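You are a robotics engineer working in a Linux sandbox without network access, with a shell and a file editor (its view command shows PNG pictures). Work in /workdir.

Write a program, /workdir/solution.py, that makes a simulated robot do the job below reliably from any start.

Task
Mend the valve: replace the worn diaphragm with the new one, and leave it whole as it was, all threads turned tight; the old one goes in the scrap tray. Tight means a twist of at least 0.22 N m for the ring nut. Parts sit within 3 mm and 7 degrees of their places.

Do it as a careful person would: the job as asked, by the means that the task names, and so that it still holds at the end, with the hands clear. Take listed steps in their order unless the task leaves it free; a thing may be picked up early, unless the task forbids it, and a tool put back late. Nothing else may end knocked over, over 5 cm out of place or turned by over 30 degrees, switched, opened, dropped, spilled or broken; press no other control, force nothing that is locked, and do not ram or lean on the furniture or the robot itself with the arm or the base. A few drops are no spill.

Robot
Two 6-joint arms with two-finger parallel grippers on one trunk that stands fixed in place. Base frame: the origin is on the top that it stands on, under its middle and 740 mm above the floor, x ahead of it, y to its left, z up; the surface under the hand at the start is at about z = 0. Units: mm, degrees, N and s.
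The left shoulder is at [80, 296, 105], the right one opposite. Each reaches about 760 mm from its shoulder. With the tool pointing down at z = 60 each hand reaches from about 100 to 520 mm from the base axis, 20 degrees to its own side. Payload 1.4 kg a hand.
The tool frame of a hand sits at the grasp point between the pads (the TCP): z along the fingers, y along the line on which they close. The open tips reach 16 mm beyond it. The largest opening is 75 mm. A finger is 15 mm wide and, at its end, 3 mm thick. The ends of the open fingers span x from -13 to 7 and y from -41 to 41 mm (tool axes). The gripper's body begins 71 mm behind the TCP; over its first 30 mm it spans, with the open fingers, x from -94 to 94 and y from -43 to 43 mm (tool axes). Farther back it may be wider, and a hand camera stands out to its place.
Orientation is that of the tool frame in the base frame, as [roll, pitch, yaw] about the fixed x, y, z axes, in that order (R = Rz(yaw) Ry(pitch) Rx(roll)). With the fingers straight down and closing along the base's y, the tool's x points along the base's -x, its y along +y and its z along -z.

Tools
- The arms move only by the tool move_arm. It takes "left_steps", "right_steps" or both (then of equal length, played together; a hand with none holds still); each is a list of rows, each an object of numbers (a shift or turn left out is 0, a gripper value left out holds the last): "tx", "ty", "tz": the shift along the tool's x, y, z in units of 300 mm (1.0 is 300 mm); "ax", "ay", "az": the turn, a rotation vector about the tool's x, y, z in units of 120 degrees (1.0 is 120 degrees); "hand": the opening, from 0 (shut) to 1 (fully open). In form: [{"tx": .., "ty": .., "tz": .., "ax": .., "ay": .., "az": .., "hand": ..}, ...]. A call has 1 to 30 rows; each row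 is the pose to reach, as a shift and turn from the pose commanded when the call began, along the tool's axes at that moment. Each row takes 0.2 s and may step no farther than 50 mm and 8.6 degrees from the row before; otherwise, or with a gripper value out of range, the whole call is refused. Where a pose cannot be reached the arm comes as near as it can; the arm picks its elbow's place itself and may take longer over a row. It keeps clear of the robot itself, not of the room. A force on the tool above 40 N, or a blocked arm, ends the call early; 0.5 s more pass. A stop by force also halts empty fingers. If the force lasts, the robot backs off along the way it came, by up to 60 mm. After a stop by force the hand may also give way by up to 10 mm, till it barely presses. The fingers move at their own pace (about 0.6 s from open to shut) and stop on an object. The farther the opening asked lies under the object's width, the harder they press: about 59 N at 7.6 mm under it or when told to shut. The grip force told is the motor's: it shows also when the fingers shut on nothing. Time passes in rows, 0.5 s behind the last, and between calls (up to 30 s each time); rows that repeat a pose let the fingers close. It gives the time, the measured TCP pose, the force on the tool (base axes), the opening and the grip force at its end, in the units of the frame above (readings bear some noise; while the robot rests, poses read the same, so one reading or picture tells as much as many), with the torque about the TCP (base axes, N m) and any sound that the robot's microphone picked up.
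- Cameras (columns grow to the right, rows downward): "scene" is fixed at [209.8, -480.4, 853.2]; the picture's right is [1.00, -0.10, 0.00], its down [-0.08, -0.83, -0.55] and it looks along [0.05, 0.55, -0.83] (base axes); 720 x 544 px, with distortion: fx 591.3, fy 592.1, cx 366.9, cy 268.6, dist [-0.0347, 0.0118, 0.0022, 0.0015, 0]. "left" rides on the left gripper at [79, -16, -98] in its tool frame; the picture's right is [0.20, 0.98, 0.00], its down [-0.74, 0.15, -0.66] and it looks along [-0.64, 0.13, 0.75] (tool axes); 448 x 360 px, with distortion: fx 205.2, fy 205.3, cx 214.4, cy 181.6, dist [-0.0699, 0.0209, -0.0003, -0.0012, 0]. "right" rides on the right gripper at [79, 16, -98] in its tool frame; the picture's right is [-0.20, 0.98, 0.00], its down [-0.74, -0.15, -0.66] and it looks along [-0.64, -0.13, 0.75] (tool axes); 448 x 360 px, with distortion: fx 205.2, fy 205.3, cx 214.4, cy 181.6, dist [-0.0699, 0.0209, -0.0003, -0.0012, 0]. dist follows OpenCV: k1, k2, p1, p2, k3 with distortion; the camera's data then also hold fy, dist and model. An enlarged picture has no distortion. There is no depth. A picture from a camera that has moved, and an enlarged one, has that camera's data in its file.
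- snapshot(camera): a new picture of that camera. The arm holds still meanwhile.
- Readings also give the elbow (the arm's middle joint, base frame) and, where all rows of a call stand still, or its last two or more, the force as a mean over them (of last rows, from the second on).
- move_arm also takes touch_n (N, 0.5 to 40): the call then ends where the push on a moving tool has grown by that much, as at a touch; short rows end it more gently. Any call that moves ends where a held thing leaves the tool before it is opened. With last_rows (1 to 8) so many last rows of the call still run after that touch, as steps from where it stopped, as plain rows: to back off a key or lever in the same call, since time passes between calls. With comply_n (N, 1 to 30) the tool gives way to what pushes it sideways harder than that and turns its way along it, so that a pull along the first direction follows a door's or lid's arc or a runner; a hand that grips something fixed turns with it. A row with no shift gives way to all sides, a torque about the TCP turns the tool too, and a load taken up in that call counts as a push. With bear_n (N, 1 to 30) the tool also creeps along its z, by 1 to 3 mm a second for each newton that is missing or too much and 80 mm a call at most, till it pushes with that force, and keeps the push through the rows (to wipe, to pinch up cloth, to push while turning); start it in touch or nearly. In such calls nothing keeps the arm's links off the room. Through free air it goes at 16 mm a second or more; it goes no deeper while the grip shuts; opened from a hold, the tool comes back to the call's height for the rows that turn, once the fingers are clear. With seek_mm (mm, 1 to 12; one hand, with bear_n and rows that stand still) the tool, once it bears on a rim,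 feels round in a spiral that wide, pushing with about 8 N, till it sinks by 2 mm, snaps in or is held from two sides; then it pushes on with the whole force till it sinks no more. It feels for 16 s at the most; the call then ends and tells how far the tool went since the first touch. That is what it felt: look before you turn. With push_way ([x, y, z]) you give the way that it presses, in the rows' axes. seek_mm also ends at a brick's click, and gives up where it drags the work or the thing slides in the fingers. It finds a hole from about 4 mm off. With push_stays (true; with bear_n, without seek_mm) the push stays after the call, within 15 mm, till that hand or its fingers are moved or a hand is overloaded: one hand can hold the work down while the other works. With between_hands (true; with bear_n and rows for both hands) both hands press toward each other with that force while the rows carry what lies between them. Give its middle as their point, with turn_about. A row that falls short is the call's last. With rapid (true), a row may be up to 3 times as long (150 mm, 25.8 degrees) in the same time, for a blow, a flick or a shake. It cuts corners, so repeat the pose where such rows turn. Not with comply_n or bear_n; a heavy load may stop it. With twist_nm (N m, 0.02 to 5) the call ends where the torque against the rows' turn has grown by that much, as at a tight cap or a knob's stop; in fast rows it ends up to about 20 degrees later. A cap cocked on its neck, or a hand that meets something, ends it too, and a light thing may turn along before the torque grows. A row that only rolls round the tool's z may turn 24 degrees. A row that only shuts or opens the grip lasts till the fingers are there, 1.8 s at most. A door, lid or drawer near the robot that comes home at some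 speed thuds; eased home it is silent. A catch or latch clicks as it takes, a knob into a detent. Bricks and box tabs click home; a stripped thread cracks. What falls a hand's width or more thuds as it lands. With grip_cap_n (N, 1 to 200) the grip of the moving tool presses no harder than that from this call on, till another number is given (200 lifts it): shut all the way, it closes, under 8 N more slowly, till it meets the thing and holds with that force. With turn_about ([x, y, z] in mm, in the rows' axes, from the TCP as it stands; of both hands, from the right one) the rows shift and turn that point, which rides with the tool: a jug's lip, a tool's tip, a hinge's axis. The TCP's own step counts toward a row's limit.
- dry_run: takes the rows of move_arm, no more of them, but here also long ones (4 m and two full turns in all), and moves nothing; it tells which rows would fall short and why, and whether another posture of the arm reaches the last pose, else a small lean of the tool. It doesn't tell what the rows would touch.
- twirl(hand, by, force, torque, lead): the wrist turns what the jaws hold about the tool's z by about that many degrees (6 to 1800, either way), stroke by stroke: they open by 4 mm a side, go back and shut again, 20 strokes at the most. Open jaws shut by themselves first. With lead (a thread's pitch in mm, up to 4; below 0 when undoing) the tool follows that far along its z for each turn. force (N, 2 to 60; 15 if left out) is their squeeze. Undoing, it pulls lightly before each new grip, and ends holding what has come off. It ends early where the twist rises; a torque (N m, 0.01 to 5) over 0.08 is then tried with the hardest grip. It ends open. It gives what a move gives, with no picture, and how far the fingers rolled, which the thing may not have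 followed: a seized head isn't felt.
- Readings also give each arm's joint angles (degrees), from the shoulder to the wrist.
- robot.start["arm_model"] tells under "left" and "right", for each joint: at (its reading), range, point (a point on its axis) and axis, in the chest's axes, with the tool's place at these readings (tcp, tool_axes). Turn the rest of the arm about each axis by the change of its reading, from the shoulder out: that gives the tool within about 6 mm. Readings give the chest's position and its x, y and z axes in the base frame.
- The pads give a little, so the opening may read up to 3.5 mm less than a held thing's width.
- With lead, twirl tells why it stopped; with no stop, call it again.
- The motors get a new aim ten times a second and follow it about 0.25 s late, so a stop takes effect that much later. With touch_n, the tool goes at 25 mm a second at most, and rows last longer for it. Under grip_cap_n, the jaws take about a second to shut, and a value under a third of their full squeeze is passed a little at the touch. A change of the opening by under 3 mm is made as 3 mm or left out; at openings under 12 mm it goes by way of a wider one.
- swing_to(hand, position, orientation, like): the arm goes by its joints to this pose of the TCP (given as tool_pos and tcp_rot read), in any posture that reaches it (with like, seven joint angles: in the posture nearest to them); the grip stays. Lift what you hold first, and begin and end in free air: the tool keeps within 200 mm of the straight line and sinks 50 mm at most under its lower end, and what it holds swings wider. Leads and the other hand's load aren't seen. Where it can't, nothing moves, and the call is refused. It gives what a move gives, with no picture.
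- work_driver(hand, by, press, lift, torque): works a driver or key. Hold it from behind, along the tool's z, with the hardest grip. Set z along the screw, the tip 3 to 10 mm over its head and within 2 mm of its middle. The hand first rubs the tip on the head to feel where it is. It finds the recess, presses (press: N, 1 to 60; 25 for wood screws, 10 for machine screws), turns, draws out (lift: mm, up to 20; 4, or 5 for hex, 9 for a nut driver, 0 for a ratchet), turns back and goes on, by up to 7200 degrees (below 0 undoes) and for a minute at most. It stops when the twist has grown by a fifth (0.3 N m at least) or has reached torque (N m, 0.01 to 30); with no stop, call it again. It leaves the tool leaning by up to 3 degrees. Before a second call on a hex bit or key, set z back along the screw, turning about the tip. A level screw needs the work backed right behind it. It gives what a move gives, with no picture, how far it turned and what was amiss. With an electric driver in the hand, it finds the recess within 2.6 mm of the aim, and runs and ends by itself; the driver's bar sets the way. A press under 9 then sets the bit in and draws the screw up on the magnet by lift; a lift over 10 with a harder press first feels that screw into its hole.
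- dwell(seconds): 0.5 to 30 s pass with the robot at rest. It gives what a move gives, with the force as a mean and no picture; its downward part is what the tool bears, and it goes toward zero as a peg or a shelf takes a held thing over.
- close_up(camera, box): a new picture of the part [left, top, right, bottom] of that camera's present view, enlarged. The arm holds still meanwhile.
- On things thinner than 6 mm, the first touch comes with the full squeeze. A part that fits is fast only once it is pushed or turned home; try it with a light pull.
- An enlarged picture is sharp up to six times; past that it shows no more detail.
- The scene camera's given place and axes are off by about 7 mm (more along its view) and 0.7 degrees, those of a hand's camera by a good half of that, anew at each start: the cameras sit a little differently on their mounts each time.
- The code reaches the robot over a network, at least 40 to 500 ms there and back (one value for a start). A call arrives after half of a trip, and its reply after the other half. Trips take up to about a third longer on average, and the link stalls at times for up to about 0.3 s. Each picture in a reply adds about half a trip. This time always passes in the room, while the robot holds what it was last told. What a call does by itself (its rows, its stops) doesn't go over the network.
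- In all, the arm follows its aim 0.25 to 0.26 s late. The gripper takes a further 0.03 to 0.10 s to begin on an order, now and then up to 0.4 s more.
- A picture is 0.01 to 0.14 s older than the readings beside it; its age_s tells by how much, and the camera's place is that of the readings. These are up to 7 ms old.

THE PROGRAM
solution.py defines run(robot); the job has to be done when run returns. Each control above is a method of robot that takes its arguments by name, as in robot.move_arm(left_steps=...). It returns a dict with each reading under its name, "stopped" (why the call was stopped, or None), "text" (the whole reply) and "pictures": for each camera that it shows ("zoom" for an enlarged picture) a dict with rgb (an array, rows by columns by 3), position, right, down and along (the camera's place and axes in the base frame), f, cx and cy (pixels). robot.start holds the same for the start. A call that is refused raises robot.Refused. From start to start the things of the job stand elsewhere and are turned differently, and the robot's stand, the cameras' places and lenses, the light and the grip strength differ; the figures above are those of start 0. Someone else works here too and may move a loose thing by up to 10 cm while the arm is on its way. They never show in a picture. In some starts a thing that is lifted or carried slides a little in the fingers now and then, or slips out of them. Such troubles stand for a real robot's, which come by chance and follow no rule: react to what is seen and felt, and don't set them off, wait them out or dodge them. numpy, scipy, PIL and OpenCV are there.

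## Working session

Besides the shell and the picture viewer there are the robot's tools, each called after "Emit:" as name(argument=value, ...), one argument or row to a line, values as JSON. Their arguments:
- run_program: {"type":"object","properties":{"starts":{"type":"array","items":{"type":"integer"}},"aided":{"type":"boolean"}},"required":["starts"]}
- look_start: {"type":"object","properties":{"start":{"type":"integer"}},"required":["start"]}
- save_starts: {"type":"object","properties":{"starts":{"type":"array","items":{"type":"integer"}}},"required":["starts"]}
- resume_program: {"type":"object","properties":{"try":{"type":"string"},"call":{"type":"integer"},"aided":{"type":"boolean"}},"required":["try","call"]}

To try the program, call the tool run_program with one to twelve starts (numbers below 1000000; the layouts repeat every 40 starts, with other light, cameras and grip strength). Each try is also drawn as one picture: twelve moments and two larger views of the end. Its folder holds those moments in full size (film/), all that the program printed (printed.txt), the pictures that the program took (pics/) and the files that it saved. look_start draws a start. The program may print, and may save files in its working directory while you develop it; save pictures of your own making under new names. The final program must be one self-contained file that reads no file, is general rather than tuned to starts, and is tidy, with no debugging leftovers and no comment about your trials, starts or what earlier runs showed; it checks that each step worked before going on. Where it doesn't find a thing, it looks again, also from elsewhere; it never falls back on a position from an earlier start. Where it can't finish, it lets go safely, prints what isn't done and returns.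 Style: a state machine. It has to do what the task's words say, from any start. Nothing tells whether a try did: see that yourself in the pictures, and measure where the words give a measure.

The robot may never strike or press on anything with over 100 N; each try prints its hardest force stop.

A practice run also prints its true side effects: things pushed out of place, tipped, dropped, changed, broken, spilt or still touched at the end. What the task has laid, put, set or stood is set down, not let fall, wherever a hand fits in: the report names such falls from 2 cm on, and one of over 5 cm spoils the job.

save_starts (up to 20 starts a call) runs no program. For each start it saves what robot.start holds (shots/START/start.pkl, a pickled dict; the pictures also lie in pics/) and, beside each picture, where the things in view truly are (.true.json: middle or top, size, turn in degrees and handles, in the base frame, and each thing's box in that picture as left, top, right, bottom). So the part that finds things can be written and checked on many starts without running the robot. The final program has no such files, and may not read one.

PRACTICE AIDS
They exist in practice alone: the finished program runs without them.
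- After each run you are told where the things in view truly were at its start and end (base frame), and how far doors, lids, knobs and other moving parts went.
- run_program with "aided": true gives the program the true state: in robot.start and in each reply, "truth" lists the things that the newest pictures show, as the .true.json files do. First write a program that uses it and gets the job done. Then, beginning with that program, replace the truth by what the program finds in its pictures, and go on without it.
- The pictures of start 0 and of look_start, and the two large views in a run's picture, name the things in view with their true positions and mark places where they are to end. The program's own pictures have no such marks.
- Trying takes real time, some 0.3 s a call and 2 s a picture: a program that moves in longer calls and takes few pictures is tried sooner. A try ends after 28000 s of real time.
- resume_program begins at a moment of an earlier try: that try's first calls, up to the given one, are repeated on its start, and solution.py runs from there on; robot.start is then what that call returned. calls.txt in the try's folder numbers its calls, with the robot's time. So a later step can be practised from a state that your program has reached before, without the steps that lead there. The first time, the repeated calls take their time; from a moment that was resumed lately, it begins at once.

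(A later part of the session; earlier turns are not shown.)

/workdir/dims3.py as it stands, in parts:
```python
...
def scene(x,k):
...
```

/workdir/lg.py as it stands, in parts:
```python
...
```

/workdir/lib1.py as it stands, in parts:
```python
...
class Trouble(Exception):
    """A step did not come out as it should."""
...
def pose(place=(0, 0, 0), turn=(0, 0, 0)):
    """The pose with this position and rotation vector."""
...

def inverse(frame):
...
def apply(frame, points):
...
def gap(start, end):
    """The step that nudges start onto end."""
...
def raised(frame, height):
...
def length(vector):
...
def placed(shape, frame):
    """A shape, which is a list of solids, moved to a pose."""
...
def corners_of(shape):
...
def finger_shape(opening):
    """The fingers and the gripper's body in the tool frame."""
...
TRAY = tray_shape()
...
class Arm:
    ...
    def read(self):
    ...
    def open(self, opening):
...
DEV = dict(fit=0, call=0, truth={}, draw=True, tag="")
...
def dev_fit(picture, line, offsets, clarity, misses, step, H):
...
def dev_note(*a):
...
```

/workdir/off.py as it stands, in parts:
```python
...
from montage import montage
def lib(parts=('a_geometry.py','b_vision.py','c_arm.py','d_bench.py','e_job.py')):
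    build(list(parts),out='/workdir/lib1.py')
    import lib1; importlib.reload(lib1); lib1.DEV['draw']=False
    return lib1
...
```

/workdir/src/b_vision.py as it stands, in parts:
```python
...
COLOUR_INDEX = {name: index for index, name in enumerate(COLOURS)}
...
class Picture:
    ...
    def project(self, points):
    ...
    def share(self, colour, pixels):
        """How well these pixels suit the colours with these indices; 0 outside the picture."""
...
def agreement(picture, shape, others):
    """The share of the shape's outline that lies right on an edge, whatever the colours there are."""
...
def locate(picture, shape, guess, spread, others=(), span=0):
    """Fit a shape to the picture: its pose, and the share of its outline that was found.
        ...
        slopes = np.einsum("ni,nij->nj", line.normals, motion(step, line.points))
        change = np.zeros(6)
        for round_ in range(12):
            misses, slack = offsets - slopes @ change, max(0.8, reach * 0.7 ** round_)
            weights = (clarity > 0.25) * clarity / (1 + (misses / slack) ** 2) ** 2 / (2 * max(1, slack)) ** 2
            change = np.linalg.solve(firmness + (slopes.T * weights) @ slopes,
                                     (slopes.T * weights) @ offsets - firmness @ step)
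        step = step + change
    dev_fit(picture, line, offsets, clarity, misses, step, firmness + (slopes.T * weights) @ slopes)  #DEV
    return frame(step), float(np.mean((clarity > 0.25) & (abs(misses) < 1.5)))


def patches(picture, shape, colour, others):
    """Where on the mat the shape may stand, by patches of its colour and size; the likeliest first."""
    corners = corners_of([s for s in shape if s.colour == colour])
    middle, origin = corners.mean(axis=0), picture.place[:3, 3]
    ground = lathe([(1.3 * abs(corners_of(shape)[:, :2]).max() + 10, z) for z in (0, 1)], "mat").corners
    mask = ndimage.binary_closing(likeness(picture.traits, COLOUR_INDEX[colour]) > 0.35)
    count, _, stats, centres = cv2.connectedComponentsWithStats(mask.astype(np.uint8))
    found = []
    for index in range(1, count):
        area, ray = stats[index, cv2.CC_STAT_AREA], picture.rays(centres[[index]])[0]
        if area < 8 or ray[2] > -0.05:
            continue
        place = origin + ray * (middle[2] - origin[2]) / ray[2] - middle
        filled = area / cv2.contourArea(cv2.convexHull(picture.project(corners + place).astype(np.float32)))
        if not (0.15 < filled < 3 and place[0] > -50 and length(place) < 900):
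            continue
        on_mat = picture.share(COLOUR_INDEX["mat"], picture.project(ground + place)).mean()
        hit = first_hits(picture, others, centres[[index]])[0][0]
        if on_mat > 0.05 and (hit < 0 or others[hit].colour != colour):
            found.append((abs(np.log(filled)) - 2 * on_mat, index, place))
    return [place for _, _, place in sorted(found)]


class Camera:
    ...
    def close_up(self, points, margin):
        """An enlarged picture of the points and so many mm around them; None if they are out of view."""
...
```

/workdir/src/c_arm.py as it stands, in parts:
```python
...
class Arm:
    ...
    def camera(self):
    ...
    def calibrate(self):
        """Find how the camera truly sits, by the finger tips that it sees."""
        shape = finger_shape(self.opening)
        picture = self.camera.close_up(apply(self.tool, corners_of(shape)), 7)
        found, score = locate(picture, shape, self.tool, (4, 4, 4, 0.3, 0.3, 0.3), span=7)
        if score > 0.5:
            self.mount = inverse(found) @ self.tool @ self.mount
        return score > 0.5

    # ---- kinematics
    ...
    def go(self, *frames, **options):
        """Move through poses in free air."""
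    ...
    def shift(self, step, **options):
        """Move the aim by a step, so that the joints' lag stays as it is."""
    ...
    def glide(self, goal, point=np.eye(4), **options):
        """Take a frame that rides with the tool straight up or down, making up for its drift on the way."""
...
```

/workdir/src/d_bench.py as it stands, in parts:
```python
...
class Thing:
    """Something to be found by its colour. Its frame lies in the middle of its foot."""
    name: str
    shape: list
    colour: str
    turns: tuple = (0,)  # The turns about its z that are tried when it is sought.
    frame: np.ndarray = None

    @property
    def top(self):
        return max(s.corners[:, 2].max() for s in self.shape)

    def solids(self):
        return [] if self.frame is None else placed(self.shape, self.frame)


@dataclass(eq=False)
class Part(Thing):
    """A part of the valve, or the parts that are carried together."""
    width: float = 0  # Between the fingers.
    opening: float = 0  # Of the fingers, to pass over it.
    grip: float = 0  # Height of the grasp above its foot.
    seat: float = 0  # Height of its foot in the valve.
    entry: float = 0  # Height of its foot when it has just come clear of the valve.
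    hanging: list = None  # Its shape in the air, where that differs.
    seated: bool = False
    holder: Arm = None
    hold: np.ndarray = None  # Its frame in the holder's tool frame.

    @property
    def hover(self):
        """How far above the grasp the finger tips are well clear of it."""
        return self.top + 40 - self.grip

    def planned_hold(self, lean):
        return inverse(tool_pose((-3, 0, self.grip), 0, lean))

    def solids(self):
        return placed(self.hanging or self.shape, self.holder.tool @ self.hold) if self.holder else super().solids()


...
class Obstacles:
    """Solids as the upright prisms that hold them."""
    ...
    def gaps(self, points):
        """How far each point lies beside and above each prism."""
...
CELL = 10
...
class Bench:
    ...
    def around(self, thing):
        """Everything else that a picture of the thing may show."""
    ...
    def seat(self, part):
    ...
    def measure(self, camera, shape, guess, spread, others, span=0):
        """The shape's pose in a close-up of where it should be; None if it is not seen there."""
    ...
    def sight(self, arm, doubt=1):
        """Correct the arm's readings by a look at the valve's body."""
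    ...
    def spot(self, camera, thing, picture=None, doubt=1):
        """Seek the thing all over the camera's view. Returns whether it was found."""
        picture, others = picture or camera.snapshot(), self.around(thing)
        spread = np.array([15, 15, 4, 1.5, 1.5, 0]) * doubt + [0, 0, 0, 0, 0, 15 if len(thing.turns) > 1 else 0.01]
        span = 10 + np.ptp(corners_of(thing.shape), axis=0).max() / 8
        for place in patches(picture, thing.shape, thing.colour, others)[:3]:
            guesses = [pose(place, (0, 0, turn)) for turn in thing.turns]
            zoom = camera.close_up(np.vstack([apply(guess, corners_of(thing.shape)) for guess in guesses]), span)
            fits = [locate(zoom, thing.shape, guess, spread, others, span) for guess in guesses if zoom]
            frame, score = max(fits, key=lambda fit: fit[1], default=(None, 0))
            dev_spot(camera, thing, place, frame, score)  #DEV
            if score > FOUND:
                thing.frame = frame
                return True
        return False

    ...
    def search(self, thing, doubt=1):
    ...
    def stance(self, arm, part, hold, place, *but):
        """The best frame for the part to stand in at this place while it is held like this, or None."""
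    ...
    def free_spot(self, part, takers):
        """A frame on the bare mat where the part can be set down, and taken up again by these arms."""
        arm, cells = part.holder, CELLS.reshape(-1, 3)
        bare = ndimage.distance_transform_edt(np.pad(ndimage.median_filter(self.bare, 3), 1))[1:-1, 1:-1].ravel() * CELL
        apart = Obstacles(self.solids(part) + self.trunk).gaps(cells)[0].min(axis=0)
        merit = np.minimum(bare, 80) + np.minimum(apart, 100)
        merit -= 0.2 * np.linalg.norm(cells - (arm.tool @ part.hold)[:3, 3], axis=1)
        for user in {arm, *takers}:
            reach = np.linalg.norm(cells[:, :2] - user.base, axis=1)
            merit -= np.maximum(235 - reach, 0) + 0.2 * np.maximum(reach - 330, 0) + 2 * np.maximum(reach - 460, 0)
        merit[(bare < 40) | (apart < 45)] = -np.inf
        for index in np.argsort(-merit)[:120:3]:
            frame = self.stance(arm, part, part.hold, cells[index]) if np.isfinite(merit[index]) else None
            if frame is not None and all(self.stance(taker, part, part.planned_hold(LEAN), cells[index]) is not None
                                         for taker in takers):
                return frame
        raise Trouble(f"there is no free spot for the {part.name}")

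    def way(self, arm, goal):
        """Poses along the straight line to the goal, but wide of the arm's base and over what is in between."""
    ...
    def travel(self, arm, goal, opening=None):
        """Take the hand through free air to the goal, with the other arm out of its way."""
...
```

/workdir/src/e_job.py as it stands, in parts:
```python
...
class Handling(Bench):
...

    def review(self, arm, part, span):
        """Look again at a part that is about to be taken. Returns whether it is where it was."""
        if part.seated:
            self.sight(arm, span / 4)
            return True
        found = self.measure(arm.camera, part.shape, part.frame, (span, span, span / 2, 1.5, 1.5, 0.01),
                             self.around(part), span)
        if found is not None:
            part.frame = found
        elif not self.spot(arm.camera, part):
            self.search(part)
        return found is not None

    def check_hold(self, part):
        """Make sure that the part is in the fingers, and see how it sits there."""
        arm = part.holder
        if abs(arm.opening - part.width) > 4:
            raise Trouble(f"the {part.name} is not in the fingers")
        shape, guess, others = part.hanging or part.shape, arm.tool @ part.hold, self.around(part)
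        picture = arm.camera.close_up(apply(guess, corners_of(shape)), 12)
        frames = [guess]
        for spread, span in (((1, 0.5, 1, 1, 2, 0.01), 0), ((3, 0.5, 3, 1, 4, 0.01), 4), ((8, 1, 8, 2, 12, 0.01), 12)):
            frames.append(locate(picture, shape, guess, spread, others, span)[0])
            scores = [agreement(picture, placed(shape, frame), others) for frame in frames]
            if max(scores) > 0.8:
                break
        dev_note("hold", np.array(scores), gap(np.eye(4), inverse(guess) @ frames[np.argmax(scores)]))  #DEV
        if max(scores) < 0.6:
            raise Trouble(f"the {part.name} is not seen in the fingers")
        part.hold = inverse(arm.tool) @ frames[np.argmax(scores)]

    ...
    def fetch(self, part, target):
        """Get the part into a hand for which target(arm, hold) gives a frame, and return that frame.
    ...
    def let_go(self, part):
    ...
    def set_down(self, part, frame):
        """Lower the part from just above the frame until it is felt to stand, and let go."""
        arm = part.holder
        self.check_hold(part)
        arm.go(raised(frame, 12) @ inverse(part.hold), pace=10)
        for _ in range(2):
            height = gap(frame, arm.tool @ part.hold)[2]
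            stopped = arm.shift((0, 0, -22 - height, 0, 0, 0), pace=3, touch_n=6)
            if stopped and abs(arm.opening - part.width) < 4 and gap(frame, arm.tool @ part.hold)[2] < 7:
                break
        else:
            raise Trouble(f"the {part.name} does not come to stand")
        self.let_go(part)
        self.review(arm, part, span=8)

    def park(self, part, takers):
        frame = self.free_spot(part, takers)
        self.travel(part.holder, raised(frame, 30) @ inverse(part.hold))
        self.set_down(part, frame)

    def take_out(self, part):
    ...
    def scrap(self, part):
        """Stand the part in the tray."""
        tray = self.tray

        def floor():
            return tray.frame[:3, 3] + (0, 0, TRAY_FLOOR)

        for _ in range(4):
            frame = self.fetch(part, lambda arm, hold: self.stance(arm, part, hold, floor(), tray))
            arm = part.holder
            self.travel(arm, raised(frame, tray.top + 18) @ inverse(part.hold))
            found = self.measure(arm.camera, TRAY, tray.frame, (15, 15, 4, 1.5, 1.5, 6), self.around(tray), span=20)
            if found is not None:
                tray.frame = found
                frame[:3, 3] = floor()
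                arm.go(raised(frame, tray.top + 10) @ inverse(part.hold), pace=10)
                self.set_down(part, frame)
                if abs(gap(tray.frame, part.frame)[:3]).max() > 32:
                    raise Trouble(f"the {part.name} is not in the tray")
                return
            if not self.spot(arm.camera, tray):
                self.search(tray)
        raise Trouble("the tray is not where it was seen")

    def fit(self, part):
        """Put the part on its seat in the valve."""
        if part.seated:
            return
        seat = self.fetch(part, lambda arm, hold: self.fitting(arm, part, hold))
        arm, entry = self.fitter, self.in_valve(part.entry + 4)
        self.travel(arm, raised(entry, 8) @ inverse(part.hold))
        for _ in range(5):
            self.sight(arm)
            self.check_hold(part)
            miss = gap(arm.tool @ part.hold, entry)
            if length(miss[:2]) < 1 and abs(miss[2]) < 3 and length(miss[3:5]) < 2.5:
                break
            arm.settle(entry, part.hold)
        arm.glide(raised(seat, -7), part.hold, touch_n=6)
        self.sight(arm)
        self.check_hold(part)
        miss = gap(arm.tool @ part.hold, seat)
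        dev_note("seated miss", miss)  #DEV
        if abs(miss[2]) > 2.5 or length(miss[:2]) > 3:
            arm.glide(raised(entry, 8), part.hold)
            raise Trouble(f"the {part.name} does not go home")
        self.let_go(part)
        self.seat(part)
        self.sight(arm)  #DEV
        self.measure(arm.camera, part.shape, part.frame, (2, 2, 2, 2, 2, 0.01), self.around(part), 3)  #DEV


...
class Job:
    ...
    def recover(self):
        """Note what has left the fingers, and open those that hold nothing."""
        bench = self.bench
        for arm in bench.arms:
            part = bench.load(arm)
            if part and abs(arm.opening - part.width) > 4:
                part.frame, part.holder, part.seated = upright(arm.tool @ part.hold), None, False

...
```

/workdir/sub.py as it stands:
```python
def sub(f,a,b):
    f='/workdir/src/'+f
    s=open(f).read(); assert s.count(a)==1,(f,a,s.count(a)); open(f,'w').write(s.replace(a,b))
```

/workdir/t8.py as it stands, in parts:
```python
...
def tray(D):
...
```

```bash
cd /workdir && python3 montage.py view/m.png 6 1 runs/021_start8/map.jpg runs/021_start4/map.jpg runs/021_start6/map.jpg runs/021_start39/map.jpg runs/020_start0/map.jpg runs/020_start30/map.jpg; cat lay.py | head -30; python3 - <<'E'
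import sys; sys.path.insert(0,'/workdir')
import json,glob
print(open(sorted(glob.glob('/workdir/shots/8/pics/*scene.true.json'))[0]).read()[:1800])
E
```

```text
import json,glob,pickle,numpy as np,cv2
L={}
for s in range(40):
    d={}
    for f in glob.glob(f'shots/{s}/pics/*.true.json'):
        for t in json.load(open(f))['things']:
            if 'centre' in t: d[t['name']]=t
    st=pickle.load(open(f'shots/{s}/start.pkl','rb'))
    d['L']=st['left_tool_pos'];d['R']=st['right_tool_pos'];L[s]=d
if __name__=='__main__':
    ims=[]
    for s,d in L.items():
        im=np.full((330,380,3),255,np.uint8);k=0.36
        P=lambda x,y:(int(190-y*k),int(315-x*k))
        def rect(c,a,b,yaw,col):
            u=np.array([np.cos(np.radians(yaw)),np.sin(np.radians(yaw))]);v=np.array([-u[1],u[0]])
            cv2.polylines(im,[np.array([P(*(np.array(c[:2])+i*a/2*u+j*b/2*v)) for i,j in((1,1),(1,-1),(-1,-1),(-1,1))])],True,col,2)
        for y in(300,-300): cv2.circle(im,P(60,y),12,(0,0,0),2)
        cv2.circle(im,P(0,0),16,(90,90,90),2)
        v=d.get('air cylinder') or d.get('ring nut')
        if v: rect(v['centre'],120,80,-90,(0,0,200))
        if 'scrap tray' in d: t=d['scrap tray'];rect(t['centre'],120,100,t['yaw'],(0,190,230))
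        if 'leaflet' in d: t=d['leaflet'];rect(t['centre'],420,193,t['yaw'],(200,100,0))
        if 'new diaphragm' in d: cv2.circle(im,P(*d['new diaphragm']['centre'][:2]),6,(0,150,0),-1)
        for h in 'LR': cv2.drawMarker(im,P(*d[h][:2]),(200,0,200),0,10,2)
        cv2.rectangle(im,(0,0),(379,329),(0,0,0),1);cv2.putText(im,str(s),(5,20),0,.7,(0,0,0),2);ims.append(im)
    M=np.vstack([np.hstack(ims[i*8:i*8+8]) for i in range(5)]);cv2.imwrite('view/m.png',cv2.resize(M,None,fx=.65,fy=.65,interpolation=cv2.INTER_AREA))
    for s,d in L.items():
        v=d.get('air cylinder') or d.get('ring nut');t=d.get('leaflet')
        u=np.array([np.cos(np.radians(t['yaw']+90)),np.sin(np.radians(t['yaw']+90))])
{"time_s": 0.0, "things": [{"name": "new diaphragm", "centre": [191.0, 74.0, 13.0], "size": [34.0, 34.0, 26.0], "yaw": -155.0, "tilt": 0, "foot_top_z": [0.0, 26.0], "box": [337, 364, 363, 391]}, {"name": "air cylinder", "centre": [310.0, 0.0, 107.0], "size": [44.0, 44.0, 74.0], "yaw": -90.0, "tilt": 0, "foot_top_z": [70.0, 144.0], "box": [437, 264, 470, 316]}, {"name": "ring nut", "centre": [310.0, 0.0, 72.0], "size": [54.0, 54.0, 18.0], "yaw": -90.0, "tilt": 0, "foot_top_z": [63.0, 81.0], "box": [430, 298, 473, 332]}, {"name": "scrap tray", "top": [248.0, -173.0, 4.0], "size": [112.0, 92.0], "yaw": -171.0}, {"name": "scrap tray", "centre": [248.0, -173.0, 16.0], "size": [120.0, 100.0, 32.0], "yaw": -171.0, "tilt": 0, "foot_top_z": [0.0, 32.0], "box": [494, 378, 607, 490]}, {"name": "leaflet", "centre": [536.0, -65.0, 133.0], "size": [420.0, 193.0, 265.0], "yaw": -110.0, "tilt": 0, "foot_top_z": [0.0, 265.0], "box": [426, 77, 724, 399]}]}
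```

View /workdir/view/m.png

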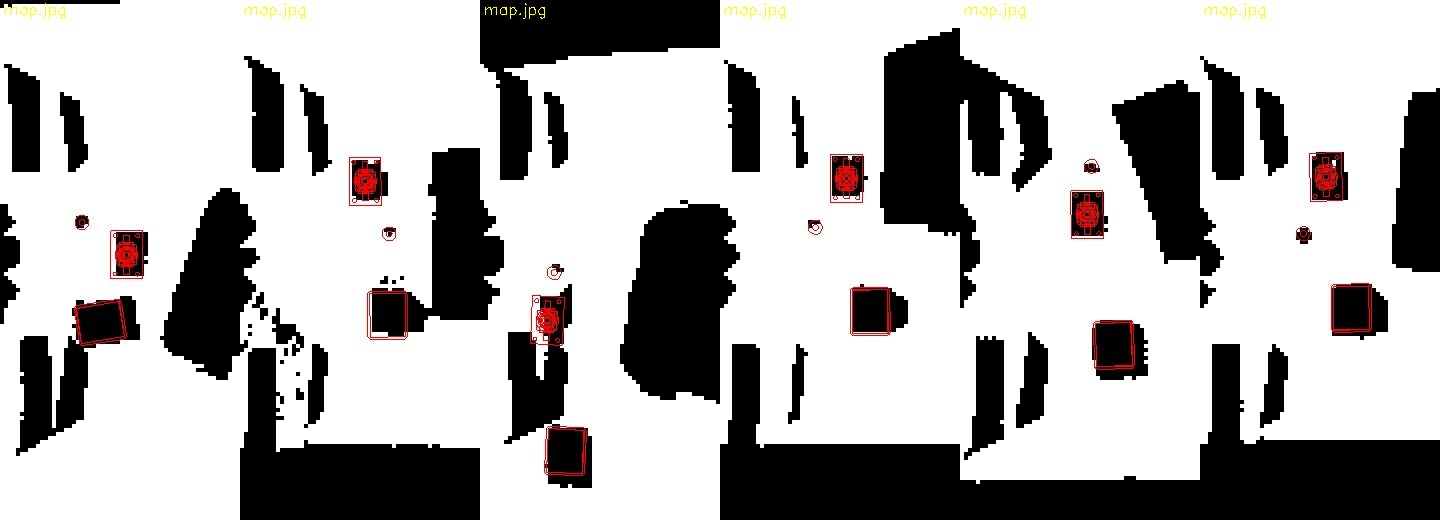

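View /workdir/runs/021_start8/film.png

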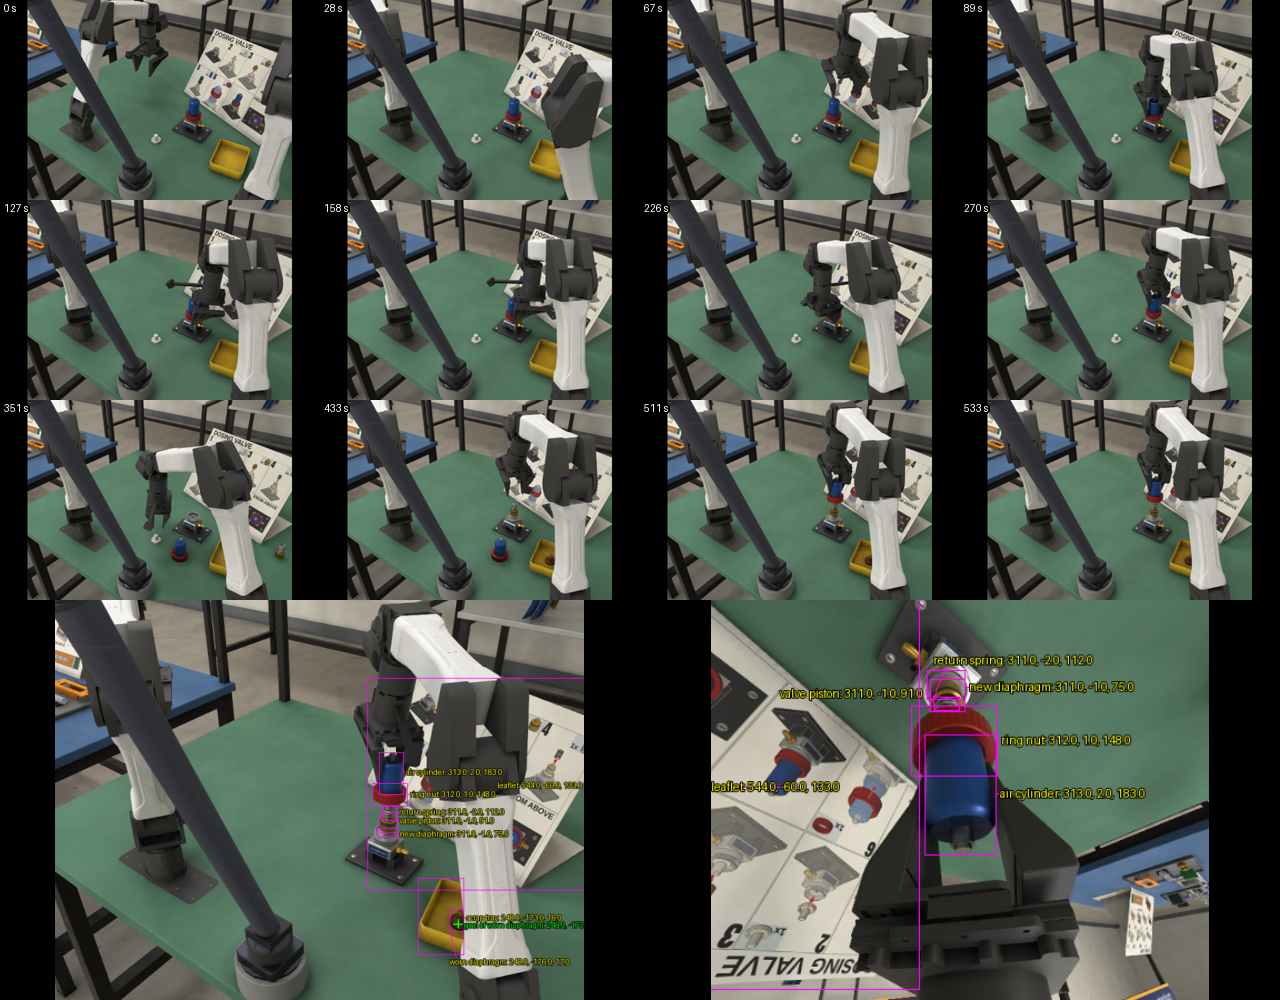

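```bash
cd /workdir && for r in 021_start39 021_start6 021_start8; do python3 lg.py $r -s -f -d | grep -B1 -E "^Done: (new|piston and spring fitted)" | cut -c1-160; done; python3 lg.py 021_start6 -s | grep -A30 "STATE FIT_CYL" | cut -c1-150 | head -24
```

```text
 fit 72 measure n 90 inl 0.50 x [2.09 -0.57 1.18 -0.58 -0.38 -0. ] sd [1.02 0.24 0.96 0.55 1.04 0.01]
Done: new diaphragm fitted
--
 fit 93 measure n 203 inl 0.81 x [-0.41 -0.78 0.3 0.02 0.16 -0. ] sd [0.3 0.06 0.47 0.4 0.38 0.01]
Done: piston and spring fitted
 fit 76 measure n 95 inl 0.98 x [0.29 -0.63 -1.02 0.36 1.1 0. ] sd [0.72 0.13 0.69 0.28 0.35 0.01]
Done: new diaphragm fitted
--
 fit 90 measure n 200 inl 0.83 x [-0.16 0.14 0.27 0. 0.08 -0. ] sd [0.27 0.06 0.43 0.41 0.39 0.01]
Done: piston and spring fitted
 fit 89 measure n 102 inl 0.92 x [0.63 -0.46 -1.2 0.05 0.82 0. ] sd [0.67 0.08 0.64 0.31 0.35 0.01]
Done: new diaphragm fitted
--
 fit 104 measure n 193 inl 0.84 x [-0.65 -1.44 0.18 0.14 -0.2 -0. ] sd [0.33 0.06 0.54 0.39 0.38 0.01]
Done: piston and spring fitted
=== STATE FIT_CYLINDER call 218 real 455 error [('right', ([-0.6, -0.9, -0.1, -1. , -1.1, 0. ])), ('left', ([-0. , -0. , 3.4, 1.6, -3.1, 0. ]))]
 note hold [0.76 0.86] [0.44 0.25 0.16 0.42 -1.34 -0. ]
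 note hold [0.83 0.86] [0.19 0.06 0. 0.02 -0.63 -0. ]
 note hold [0.82 0.83] [-0.01 0. 0.02 -0.05 -0.26 -0. ]
 note hold [0.43 0.48 0.45 0.43] [-0.22 -0.31 -0.14 -0.38 -0.13 -0. ]
Trouble: the air cylinder is not seen in the fingers
=== STATE FIT_CYLINDER call 240 real 507 error [('right', ([-1.4, -1.4, -0.2, -0.9, -1.3, 0.3])), ('left', ([-0. , -0. , 3.4, 1.6, -3.1, 0. ]))]
 note hold [0.47 0.71 0.81] [1.78 0.43 -1.19 0.43 -2.64 -0. ]
 note hold [0.81 0.82] [-0.02 0.04 0.02 0.02 -0.25 -0. ]
 note hold [0.36 0.47 0.63 0.49] [-0.1 0.38 4.61 0.46 -0.24 -0. ]
 note seated miss [0.39 0.04 -6.17 -1.58 -0.31 0.24]
Trouble: the air cylinder does not go home
=== STATE FIT_CYLINDER call 260 real 558 error [('right', ([-1.8, -1.1, 0.5, -1.1, -1.2, 0.1])), ('left', ([-0. , -0. , 3.4, 1.6, -3.1, 0. ]))]
 note hold [0.28 0.34 0.77 0.77] [-0.04 -0.28 -4.79 -0.4 -0.46 -0. ]
 note hold [0.8 0.77] [0. 0. -0. -0. -0. 0.]
 note hold [0.48 0.48 0.53 0.47] [3.67 0.06 -0.11 0.13 -4.16 -0. ]
Trouble: the air cylinder is not seen in the fingers
=== STATE FIT_CYLINDER call 275 real 590 error [('right', ([-1.7, -1. , 0. , -1. , -1.3, 0.2])), ('left', ([-0. , -0. , 3.4, 1.6, -3.1, 0. ]))]
 note hold [0.27 0.81] [2.34 -0.39 -0.47 -0.3 -3.39 0. ]
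 note hold [0.81 0.81] [0.18 -0.08 -0.22 -0.26 -0.41 0. ]
 note hold [0.49 0.49 0.56 0.52] [2.61 0. -0.37 0.02 -2.79 -0. ]
Trouble: the air cylinder is not seen in the fingers
=== STATE FIT_CYLINDER call 290 real 626 error [('right', ([-1.8, -0.6, -0.5, -0.9, -1.4, 0.1])), ('left', ([-0. , -0. , 3.4, 1.6, -3.1, 0. ]))]
 note hold [0.28 0.79 0.78 0.79] [1.82 0.27 -0.49 0.29 -3.27 0. ]
```

```bash
cd /workdir && python3 montage.py view/m.png 4 0.9 runs/021_start39/fit072_measure.jpg runs/021_start6/fit076_measure.jpg runs/021_start39/fit093_measure.jpg runs/021_start6/fit090_measure.jpg $(ls runs/021_start6/fit*check_hold.jpg | sed -n '14p;16p;17p;20p')
```

```text
(no output)
```

View /workdir/view/m.png

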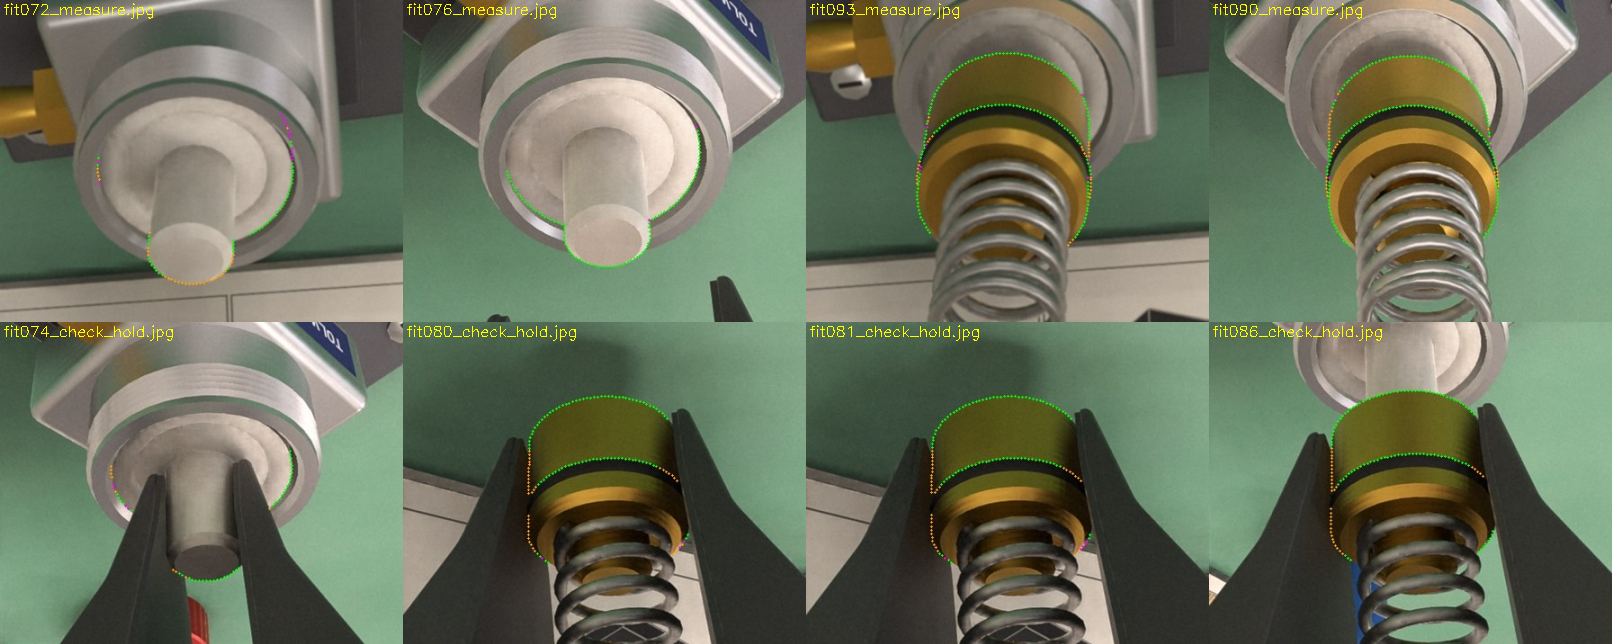

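```bash
cd /workdir && cat > ed1.py <<'E'
from sub import sub
sub('c_arm.py','''        """Find how the camera truly sits, by the finger tips that it sees."""
        shape = finger_shape(self.opening)
        picture = self.camera.close_up(apply(self.tool, corners_of(shape)), 7)
        found, score = locate(picture, shape, self.tool, (4, 4, 4, 0.3, 0.3, 0.3), span=7)
        if score > 0.5:
            self.mount = inverse(found) @ self.tool @ self.mount
        return score > 0.5
''','''        """Find how the camera truly sits, by the finger tips that it sees. Returns whether it saw them."""
        shape = finger_shape(self.opening)
        picture = self.camera.close_up(apply(self.tool, corners_of(shape)), 9)
        guesses = [pose(depth * picture.place[:3, 2]) @ self.tool for depth in (0, -6, 6, -12, 12)]
        frames = [locate(picture, shape, guess, (5, 5, 5, 0.3, 0.3, 0.3), span=8)[0] for guess in guesses]
        scores = [agreement(picture, placed(shape, frame), ()) for frame in frames]
        dev_note("calibrate", np.array(scores), gap(np.eye(4), inverse(self.tool) @ frames[np.argmax(scores)]))  #DEV
        if max(scores) > 0.8:
            self.mount = inverse(frames[np.argmax(scores)]) @ self.tool @ self.mount
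        return max(scores) > 0.8
''')
sub('b_vision.py','''    dev_fit(picture, line, offsets, clarity, misses, step, firmness + (slopes.T * weights) @ slopes)  #DEV
    return frame(step), float(np.mean((clarity > 0.25) & (abs(misses) < 1.5)))
''','''    dev_fit(picture, line, offsets, clarity, misses, step, firmness + (slopes.T * weights) @ slopes)  #DEV
    found = float(np.mean((clarity > 0.25) & (abs(misses) < 1.5)))
    return frame(step), max(found, (found + agreement(picture, placed(shape, frame(step)), others)) / 2)
''')
sub('b_vision.py','''        on_mat = picture.share(COLOUR_INDEX["mat"], picture.project(ground + place)).mean()
''','''        on_mat = sum(picture.share(COLOUR_INDEX[floor], picture.project(ground + place)).mean()
                     for floor in ("mat", "brass") if floor != colour)
''')
sub('d_bench.py','''        bare = ndimage.distance_transform_edt(np.pad(ndimage.median_filter(self.bare, 3), 1))[1:-1, 1:-1].ravel() * CELL
        apart = Obstacles(self.solids(part) + self.trunk).gaps(cells)[0].min(axis=0)
        merit = np.minimum(bare, 80) + np.minimum(apart, 100)
        merit -= 0.2 * np.linalg.norm(cells - (arm.tool @ part.hold)[:3, 3], axis=1)
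        for user in {arm, *takers}:
            reach = np.linalg.norm(cells[:, :2] - user.base, axis=1)
            merit -= np.maximum(235 - reach, 0) + 0.2 * np.maximum(reach - 330, 0) + 2 * np.maximum(reach - 460, 0)
        merit[(bare < 40) | (apart < 45)] = -np.inf
''','''        apart = Obstacles(self.solids(part) + self.trunk).gaps(cells)[0].min(axis=0)
        known = ndimage.median_filter(self.bare, 3) | (apart < 35).reshape(self.bare.shape)
        room = ndimage.distance_transform_edt(np.pad(known, 1))[1:-1, 1:-1] * CELL
        bare = room.ravel()
        merit = np.minimum(apart, 100) - 0.2 * np.linalg.norm(cells - (arm.tool @ part.hold)[:3, 3], axis=1)
        for user in {arm, *takers}:
            outward = cells[:, :2] - user.base
            reach = np.linalg.norm(outward, axis=1)
            merit -= np.maximum(235 - reach, 0) + 0.3 * np.maximum(reach - 310, 0) + 2 * np.maximum(reach - 460, 0)
            # The gripper's body overhangs the spot on its outward side.
            beyond = (cells[:, :2] - cells[0, :2] + 45 * outward / np.maximum(reach, 1)[:, None]) / CELL
            bare = np.minimum(bare, ndimage.map_coordinates(room, beyond.T[::-1], order=1) - 15)
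        merit += np.minimum(bare, 80)
        merit[(bare < 40) | (apart < 45)] = -np.inf
''')
sub('e_job.py','''        """Lower the part from just above the frame until it is felt to stand, and let go."""
        arm = part.holder
        self.check_hold(part)
        arm.go(raised(frame, 12) @ inverse(part.hold), pace=10)
        for _ in range(2):
            height = gap(frame, arm.tool @ part.hold)[2]
            stopped = arm.shift((0, 0, -22 - height, 0, 0, 0), pace=3, touch_n=6)
            if stopped and abs(arm.opening - part.width) < 4 and gap(frame, arm.tool @ part.hold)[2] < 7:
                break
        else:
            raise Trouble(f"the {part.name} does not come to stand")
        self.let_go(part)
        self.review(arm, part, span=8)
''','''        """Lower the part from just above the frame until it is felt to stand, and let go."""
        arm = part.holder
        self.check_hold(part)
        arm.go(raised(frame, 12) @ inverse(part.hold), pace=10)
        for _ in range(3):
            height = gap(frame, arm.tool @ part.hold)[2]
            stopped = arm.shift((0, 0, -22 - height, 0, 0, 0), pace=3, touch_n=6)
            self.feel(part)
            if stopped and gap(frame, arm.tool @ part.hold)[2] < 7:
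                self.let_go(part)
                return
        raise Trouble(f"the {part.name} does not come to stand")
''')
sub('e_job.py','''    def check_hold(self, part):
        """Make sure that the part is in the fingers, and see how it sits there."""
        arm = part.holder
        if abs(arm.opening - part.width) > 4:
            raise Trouble(f"the {part.name} is not in the fingers")
''','''    def feel(self, part):
        if not part.fills(part.holder):
            raise Trouble(f"the {part.name} has left the fingers")

    def check_hold(self, part):
        """Make sure that the part is in the fingers, and see how it sits there."""
        arm = part.holder
        self.feel(part)
''')
sub('e_job.py','''        if abs(arm.opening - part.width) > 4:
            raise Trouble(f"the fingers missed the {part.name}")''','''        if not part.fills(arm):
            raise Trouble(f"the fingers missed the {part.name}")''')
sub('d_bench.py','''    def planned_hold(self, lean):''','''    def fills(self, arm):
        return abs(arm.opening - self.width) < 4

    def planned_hold(self, lean):''')
sub('e_job.py','''        frame = self.free_spot(part, takers)
        self.travel(part.holder, raised(frame, 30) @ inverse(part.hold))
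        self.set_down(part, frame)
''','''        arm, frame = part.holder, self.free_spot(part, takers)
        self.travel(arm, raised(frame, 30) @ inverse(part.hold))
        self.set_down(part, frame)
        self.review(arm, part, span=8)
''')
sub('e_job.py','''        for _ in range(4):
            frame = self.fetch(part, lambda arm, hold: self.stance(arm, part, hold, floor(), tray))
            arm = part.holder
            self.travel(arm, raised(frame, tray.top + 18) @ inverse(part.hold))
            found = self.measure(arm.camera, TRAY, tray.frame, (15, 15, 4, 1.5, 1.5, 6), self.around(tray), span=20)
            if found is not None:
                tray.frame = found
                frame[:3, 3] = floor()
                arm.go(raised(frame, tray.top + 10) @ inverse(part.hold), pace=10)
                self.set_down(part, frame)
                if abs(gap(tray.frame, part.frame)[:3]).max() > 32:
                    raise Trouble(f"the {part.name} is not in the tray")
                return
            if not self.spot(arm.camera, tray):
                self.search(tray)
        raise Trouble("the tray is not where it was seen")
''','''        for _ in range(6):
            if not part.holder and (abs(apply(inverse(tray.frame), part.frame[:3, 3])) < (50, 40, 25)).all():
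                return
            frame = self.fetch(part, lambda arm, hold: self.stance(arm, part, hold, floor(), tray))
            arm = part.holder
            self.travel(arm, raised(frame, tray.top + 18) @ inverse(part.hold))
            if self.review(arm, tray, span=20):
                frame[:3, 3] = floor()
                arm.go(raised(frame, tray.top + 10) @ inverse(part.hold), pace=10)
                self.set_down(part, frame)
                if not self.review(arm, tray, span=12):
                    self.search(part)
        raise Trouble(f"the {part.name} does not get into the tray")
''')
sub('e_job.py','''    def review(self, arm, part, span):
        """Look again at a part that is about to be taken. Returns whether it is where it was."""
        if part.seated:
            self.sight(arm, span / 4)
            return True
        found = self.measure(arm.camera, part.shape, part.frame, (span, span, span / 2, 1.5, 1.5, 0.01),
                             self.around(part), span)
        if found is not None:
            part.frame = found
        elif not self.spot(arm.camera, part):
            self.search(part)
        return found is not None
''','''    def review(self, arm, thing, span):
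        """Look again at a thing near the hand. Returns whether it is where it was; if not, it is sought."""
        if thing.seated:
            self.sight(arm, span / 4)
            return True
        spread = (span, span, min(span / 2, 6), 1.5, 1.5, thing.twirl)
        found = self.measure(arm.camera, thing.shape, thing.frame, spread, self.around(thing), span)
        if found is not None:
            thing.frame = found
        elif not self.spot(arm.camera, thing):
            self.search(thing)
        return found is not None
''')
sub('d_bench.py','''    frame: np.ndarray = None

    @property
    def top(self):''','''    frame: np.ndarray = None
    seated: bool = False  # Whether it sits in the valve.

    @property
    def twirl(self):
        """How far its turn about z is left free in a fit."""
        return 15 if len(self.turns) > 1 else 0.01

    @property
    def top(self):''')
sub('d_bench.py','''    seated: bool = False
    holder''','''    holder''')
sub('d_bench.py','''np.array([15, 15, 4, 1.5, 1.5, 0]) * doubt + [0, 0, 0, 0, 0, 15 if len(thing.turns) > 1 else 0.01]''','''np.r_[np.array([15, 15, 4, 1.5, 1.5]) * doubt, thing.twirl]''')
sub('e_job.py','''        arm.glide(raised(seat, -7), part.hold, touch_n=6)
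        self.sight(arm)
        self.check_hold(part)
        miss = gap(arm.tool @ part.hold, seat)
        dev_note("seated miss", miss)  #DEV
        if abs(miss[2]) > 2.5 or length(miss[:2]) > 3:
            arm.glide(raised(entry, 8), part.hold)
            raise Trouble(f"the {part.name} does not go home")
        self.let_go(part)
        self.seat(part)
        self.sight(arm)  #DEV
        self.measure(arm.camera, part.shape, part.frame, (2, 2, 2, 2, 2, 0.01), self.around(part), 3)  #DEV
''','''        for _ in range(3):
            arm.glide(raised(seat, -7), part.hold, touch_n=6)
            self.sight(arm)
            self.feel(part)
            miss = gap(arm.tool @ part.hold, seat)
            dev_note("seated miss", miss)  #DEV
            if abs(miss[2]) < 2.5 and length(miss[:2]) < 3:
                break
        else:
            arm.glide(raised(entry, 8), part.hold)
            raise Trouble(f"the {part.name} does not go home")
        self.let_go(part)
        self.seat(part)
        self.sight(arm)
        found = self.measure(arm.camera, part.shape, part.frame, (2, 2, 3, 3, 3, 0.01), self.around(part), 4)
        dev_note("released", None if found is None else gap(part.frame, found))  #DEV
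''')
sub('e_job.py','if part and abs(arm.opening - part.width) > 4:','if part and not part.fills(arm):')
E
python3 ed1.py && python3 mk.py && cat > t11.py <<'E'
from off import *
import sys
M=lib()
class R: pass
for run in sys.argv[1:]:
    pass
E
echo built
```

```text
built
```

Emit:
run_program(
  starts=[8,4],
  aided=true,
)

```text
start 8: the program ran to its end; ended at 521 s after 315 calls; force stops 0; side effects: none; picture: runs/022_start8/film.png
truly, at the start (base frame, mm): new diaphragm middle [191.0, 74.0, 13.0], turned -155.0 degrees; air cylinder middle [310.0, 0.0, 107.0], turned -90.0 degrees; ring nut middle [310.0, 0.0, 72.0], turned -90.0 degrees; scrap tray top [248.0, -173.0, 4.0], turned -171.0 degrees; scrap tray middle [248.0, -173.0, 16.0], turned -171.0 degrees; leaflet middle [536.0, -65.0, 133.0], turned -110.0 degrees
truly, at the end (base frame, mm): air cylinder middle [310.0, -1.0, 107.0], turned -92.0 degrees; ring nut middle [310.0, 0.0, 72.0], turned -65.0 degrees; worn diaphragm middle [247.0, -174.0, 17.0], turned -104.0 degrees; scrap tray top [248.0, -173.0, 4.0], turned -171.0 degrees; scrap tray middle [248.0, -173.0, 16.0], turned -171.0 degrees
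0.1  
#301 [500] r roll<release<grip n5 : at [311.7   3.8  85.5] lag [-3.7  0.9 -2.5 -0.5  0.1 -0.7] F [3.4, 4.1, 1.9] M [0.02, 0.08, -0.06] w 72.0 g 0.0  
#302 [501] r settle<grip<pull_up n1 : at [307.7   3.3  80.6] lag [-2.5  2.   0.8 -0.  -0.3 -1.1] F [-0.9, -1.2, 1.0] M [-0.01, 0.05, -0.06] w 72.2 g 0.1  
#303 [502] r settle<grip<pull_up n1 : at [307.2   3.1  80.7] lag [-1.1  2.8  3.1  0.1 -0.3 -1. ] F [-0.8, -2.6, -1.3] M [0.0, -0.01, 0.01] w 72.0 g 0.0  
#304 [504] r grip<grip<pull_up n1 {'grip_cap_n': 32}: at [306.2   5.2  83. ] lag [ 0.2 -0.2 -0.2 -0.3 -0.4 -1.1] F [-0.8, -2.6, 1.0] M [0.12, 0.09, -0.06] w 53.5 g 28.0  
#305 [505] r roll<pull_up<tighten n1 : at [306.2   5.2  83. ] lag [ 0.2 -0.2 -0.2 -0.3 -0.2 -2.7] F [-1.1, -3.0, 0.6] M [0.12, 0.14, 0.2] w 53.5 g 28.2  
#306 [506] r roll<pull_up<tighten n1 : at [306.4   4.9  83. ] lag [ 0.   0.1 -0.2  0.   0.1 -2.4] F [-1.1, -3.0, 0.2] M [0.14, 0.19, 0.44] w 53.5 g 28.3  
#307 [507] r roll<pull_up<tighten n1 : at [307.3   4.5  83. ] lag [-0.9  0.5 -0.2  0.2  0.1 -1.4] F [-5.5, -7.7, -0.9] M [0.07, -0.05, 0.55] w 53.5 g 28.4  
#308 [508] r open<release<where n1 : at [305.7   5.7  83.2] lag [ 0.7 -0.7 -0.4  0.1 -0.   1.7] F [-1.2, -0.6, -1.7] M [0.04, -0.01, 0.12] w 71.5 g 0.2  
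#309 [509] r roll<release<where n1 : at [304.5   6.9  84.9] lag [ 2.  -1.8 -2.1 -0.1  0.2  0.9] F [0.4, 1.8, 0.7] M [-0.04, 0.08, 0.09] w 71.5 g 0.0  
     fit 116 measure  n 269 inl 0.77 x [ 0.72 -0.94 -0.18  0.25 -0.09 -0.32] sd [0.27 0.23 0.46 0.41 0.46 0.18]
     fit 117 measure  n 146 inl 0.93 x [-0.5   0.59 -2.36 -0.1  -0.36  0.  ] sd [0.2  0.09 0.4  0.92 1.26 0.01]
     note nut [306.93   4.69  63.64] 0.3770678798728795
#312 [511] r roll<release<straddled n1 : at [304.    7.5  84.9] lag [ 1.6 -1.1 -1.7 -0.1  0.2  0.9] F [-0.3, -1.2, 0.0] M [-0.02, 0.01, 0.02] w 71.5 g 0.0  
#313 [514] r go<straddled<__exit__ n9 : at [307.8   5.2 181.3] lag [-0.1 -0.4  2.7  0.7 -0.6  1.2] F [5.3, 6.4, 4.0] M [-0.09, 0.05, 0.05] w 71.5 g 0.0  
Done: ring nut tight
=== STATE WITHDRAW call 313 real 766 error [('right', array([ 0.1, -4.6, -3.5, -2. ,  3.8,  0.9])), ('left', array([-0. , -0. ,  2. ,  2.6, -3.2,  0. ]))]
#314 [520] r go<cross<go_home n24 : at [ 214.  -402.1  189.6] lag [ 4.7 -2.  -0.9  0.5  0.4  1. ] F [1.6, 0.5, 0.8] M [-0.03, -0.03, 0.03] w 71.5 g 0.0  
#315 [521] r go<cross<go_home n4 : at [ 164.7 -454.5  191.1] lag [ 4.4 -1.2 -1.1  0.7  0.4  0.7] F [1.8, -0.8, 1.5] M [-0.05, -0.03, 0.07] w 71.5 g 0.0  
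Done: hands clear

start 4: the program ran to its end; ended at 428 s after 304 calls; force stops 0; side effects: none; picture: runs/022_start4/film.png
truly, at the start (base frame, mm): new diaphragm middle [372.0, 75.0, 13.0], turned 92.0 degrees; air cylinder middle [310.0, 200.0, 107.0], turned -90.0 degrees; ring nut middle [310.0, 200.0, 72.0], turned -90.0 degrees; scrap tray top [370.0, -130.0, 4.0], turned -90.0 degrees; scrap tray middle [370.0, -130.0, 16.0], turned -90.0 degrees; leaflet middle [568.0, 63.0, 133.0], turned -91.0 degrees
truly, at the end (base frame, mm): air cylinder middle [310.0, 200.0, 107.0], turned -124.0 degrees; ring nut middle [310.0, 200.0, 72.0], turned -60.0 degrees
[413] l settle<grip<pull_up n1 : at [309.  192.6  82.8] lag [ 0.7 -3.   1.4 -0.2  0.2 -1.2] F [-3.3, 1.8, -1.4] M [0.01, -0.06, -0.05] w 72.2 g 0.1  
#291 [414] l settle<grip<pull_up n1 : at [308.8 191.6  83.5] lag [ 0.2 -3.1  0.5 -0.1  0.2 -1.1] F [-3.2, 1.5, -2.0] M [0.03, -0.03, -0.06] w 72.2 g 0.1  
#292 [415] l grip<grip<pull_up n1 {'grip_cap_n': 32}: at [309.4 191.8  83.6] lag [-0.4 -3.1  0.4 -0.2  0.1 -1.4] F [-0.5, -0.2, -0.4] M [0.33, 0.05, -0.06] w 53.4 g 30.3  
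#293 [416] l roll<pull_up<tighten n1 : at [309.  191.5  83.5] lag [ 0.  -2.7  0.5 -0.1  0.  -2.7] F [-3.6, 1.6, -0.1] M [0.15, -0.13, 0.19] w 53.4 g 30.3  
#294 [417] l roll<pull_up<tighten n1 : at [309.1 191.4  83.5] lag [-0.1 -2.6  0.5 -0.  -0.1 -2. ] F [-4.5, 2.6, -0.5] M [0.04, 0.01, 0.35] w 53.4 g 30.1  
#295 [418] l roll<pull_up<tighten n1 : at [309.1 191.3  83.5] lag [-0.1 -2.5  0.5  0.  -0.1 -1.5] F [-1.1, 1.7, -0.2] M [0.07, 0.04, 0.4] w 53.4 g 30.0  
#296 [418] l roll<pull_up<tighten n1 : at [309.1 191.1  83.5] lag [-0.1 -2.3  0.5  0.1  0.  -1.4] F [-1.5, 2.2, -0.4] M [-0.21, 0.01, 0.43] w 53.4 g 30.9  
#297 [419] l roll<pull_up<tighten n1 : at [309.1 191.   83.5] lag [-0.1 -2.2  0.5  0.1  0.1 -1.1] F [-1.1, 2.5, -0.3] M [-0.24, 0.07, 0.53] w 53.4 g 29.8  
#298 [420] l open<release<where n1 : at [307.7 189.7  83. ] lag [ 1.3 -0.9  1.   0.  -0.   2. ] F [-2.8, 1.1, -1.6] M [-0.01, -0.04, 0.09] w 72.2 g 0.1  
#299 [421] l roll<release<where n1 : at [308.4 190.5  83.6] lag [ 0.6 -1.7  0.4  0.2 -0.   1.1] F [-3.7, 1.1, -2.1] M [0.06, -0.01, 0.07] w 72.2 g 0.0  
     fit 102 measure  n 289 inl 0.84 x [ 0.09  0.28  0.08 -0.04  0.02  0.19] sd [0.18 0.15 0.25 0.2  0.34 0.12]
     fit 103 measure  n 145 inl 0.90 x [-0.29  0.07 -2.6   0.3   0.04  0.  ] sd [0.17 0.1  0.31 0.91 1.24 0.01]
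     note nut [307.87 191.5   63.4 ] 0.2998401101632715
#302 [422] l roll<release<straddled n1 : at [308.2 189.8  83.6] lag [ 0.7 -1.4  0.3  0.1  0.   1.5] F [-0.3, 1.2, -0.8] M [0.0, 0.02, -0.02] w 72.2 g 0.0  
#303 [425] l go<straddled<__exit__ n9 : at [307.5 191.8 178.1] lag [ 0.6 -0.6  5.9 -0.5 -1.1  1.2] F [-1.0, -0.6, -3.3] M [0.03, -0.03, 0.06] w 72.2 g 0.1  
Done: ring nut tight
=== STATE WITHDRAW call 303 real 670 error [('left', array([ 0.4, -1.1,  0.6,  1.6,  2.7, -0.6])), ('right', array([ 0. ,  0. , -3.8, -2.6,  3.6,  0. ]))]
#304 [428] l go<cross<go_home n15 : at [174.8 458.2 188.6] lag [-5.9 -2.6  1.4  0.2  0.2  1.6] F [1.6, 0.0, -0.3] M [0.06, -0.03, -0.03] w 72.2 g 0.1  
Done: hands clear
```

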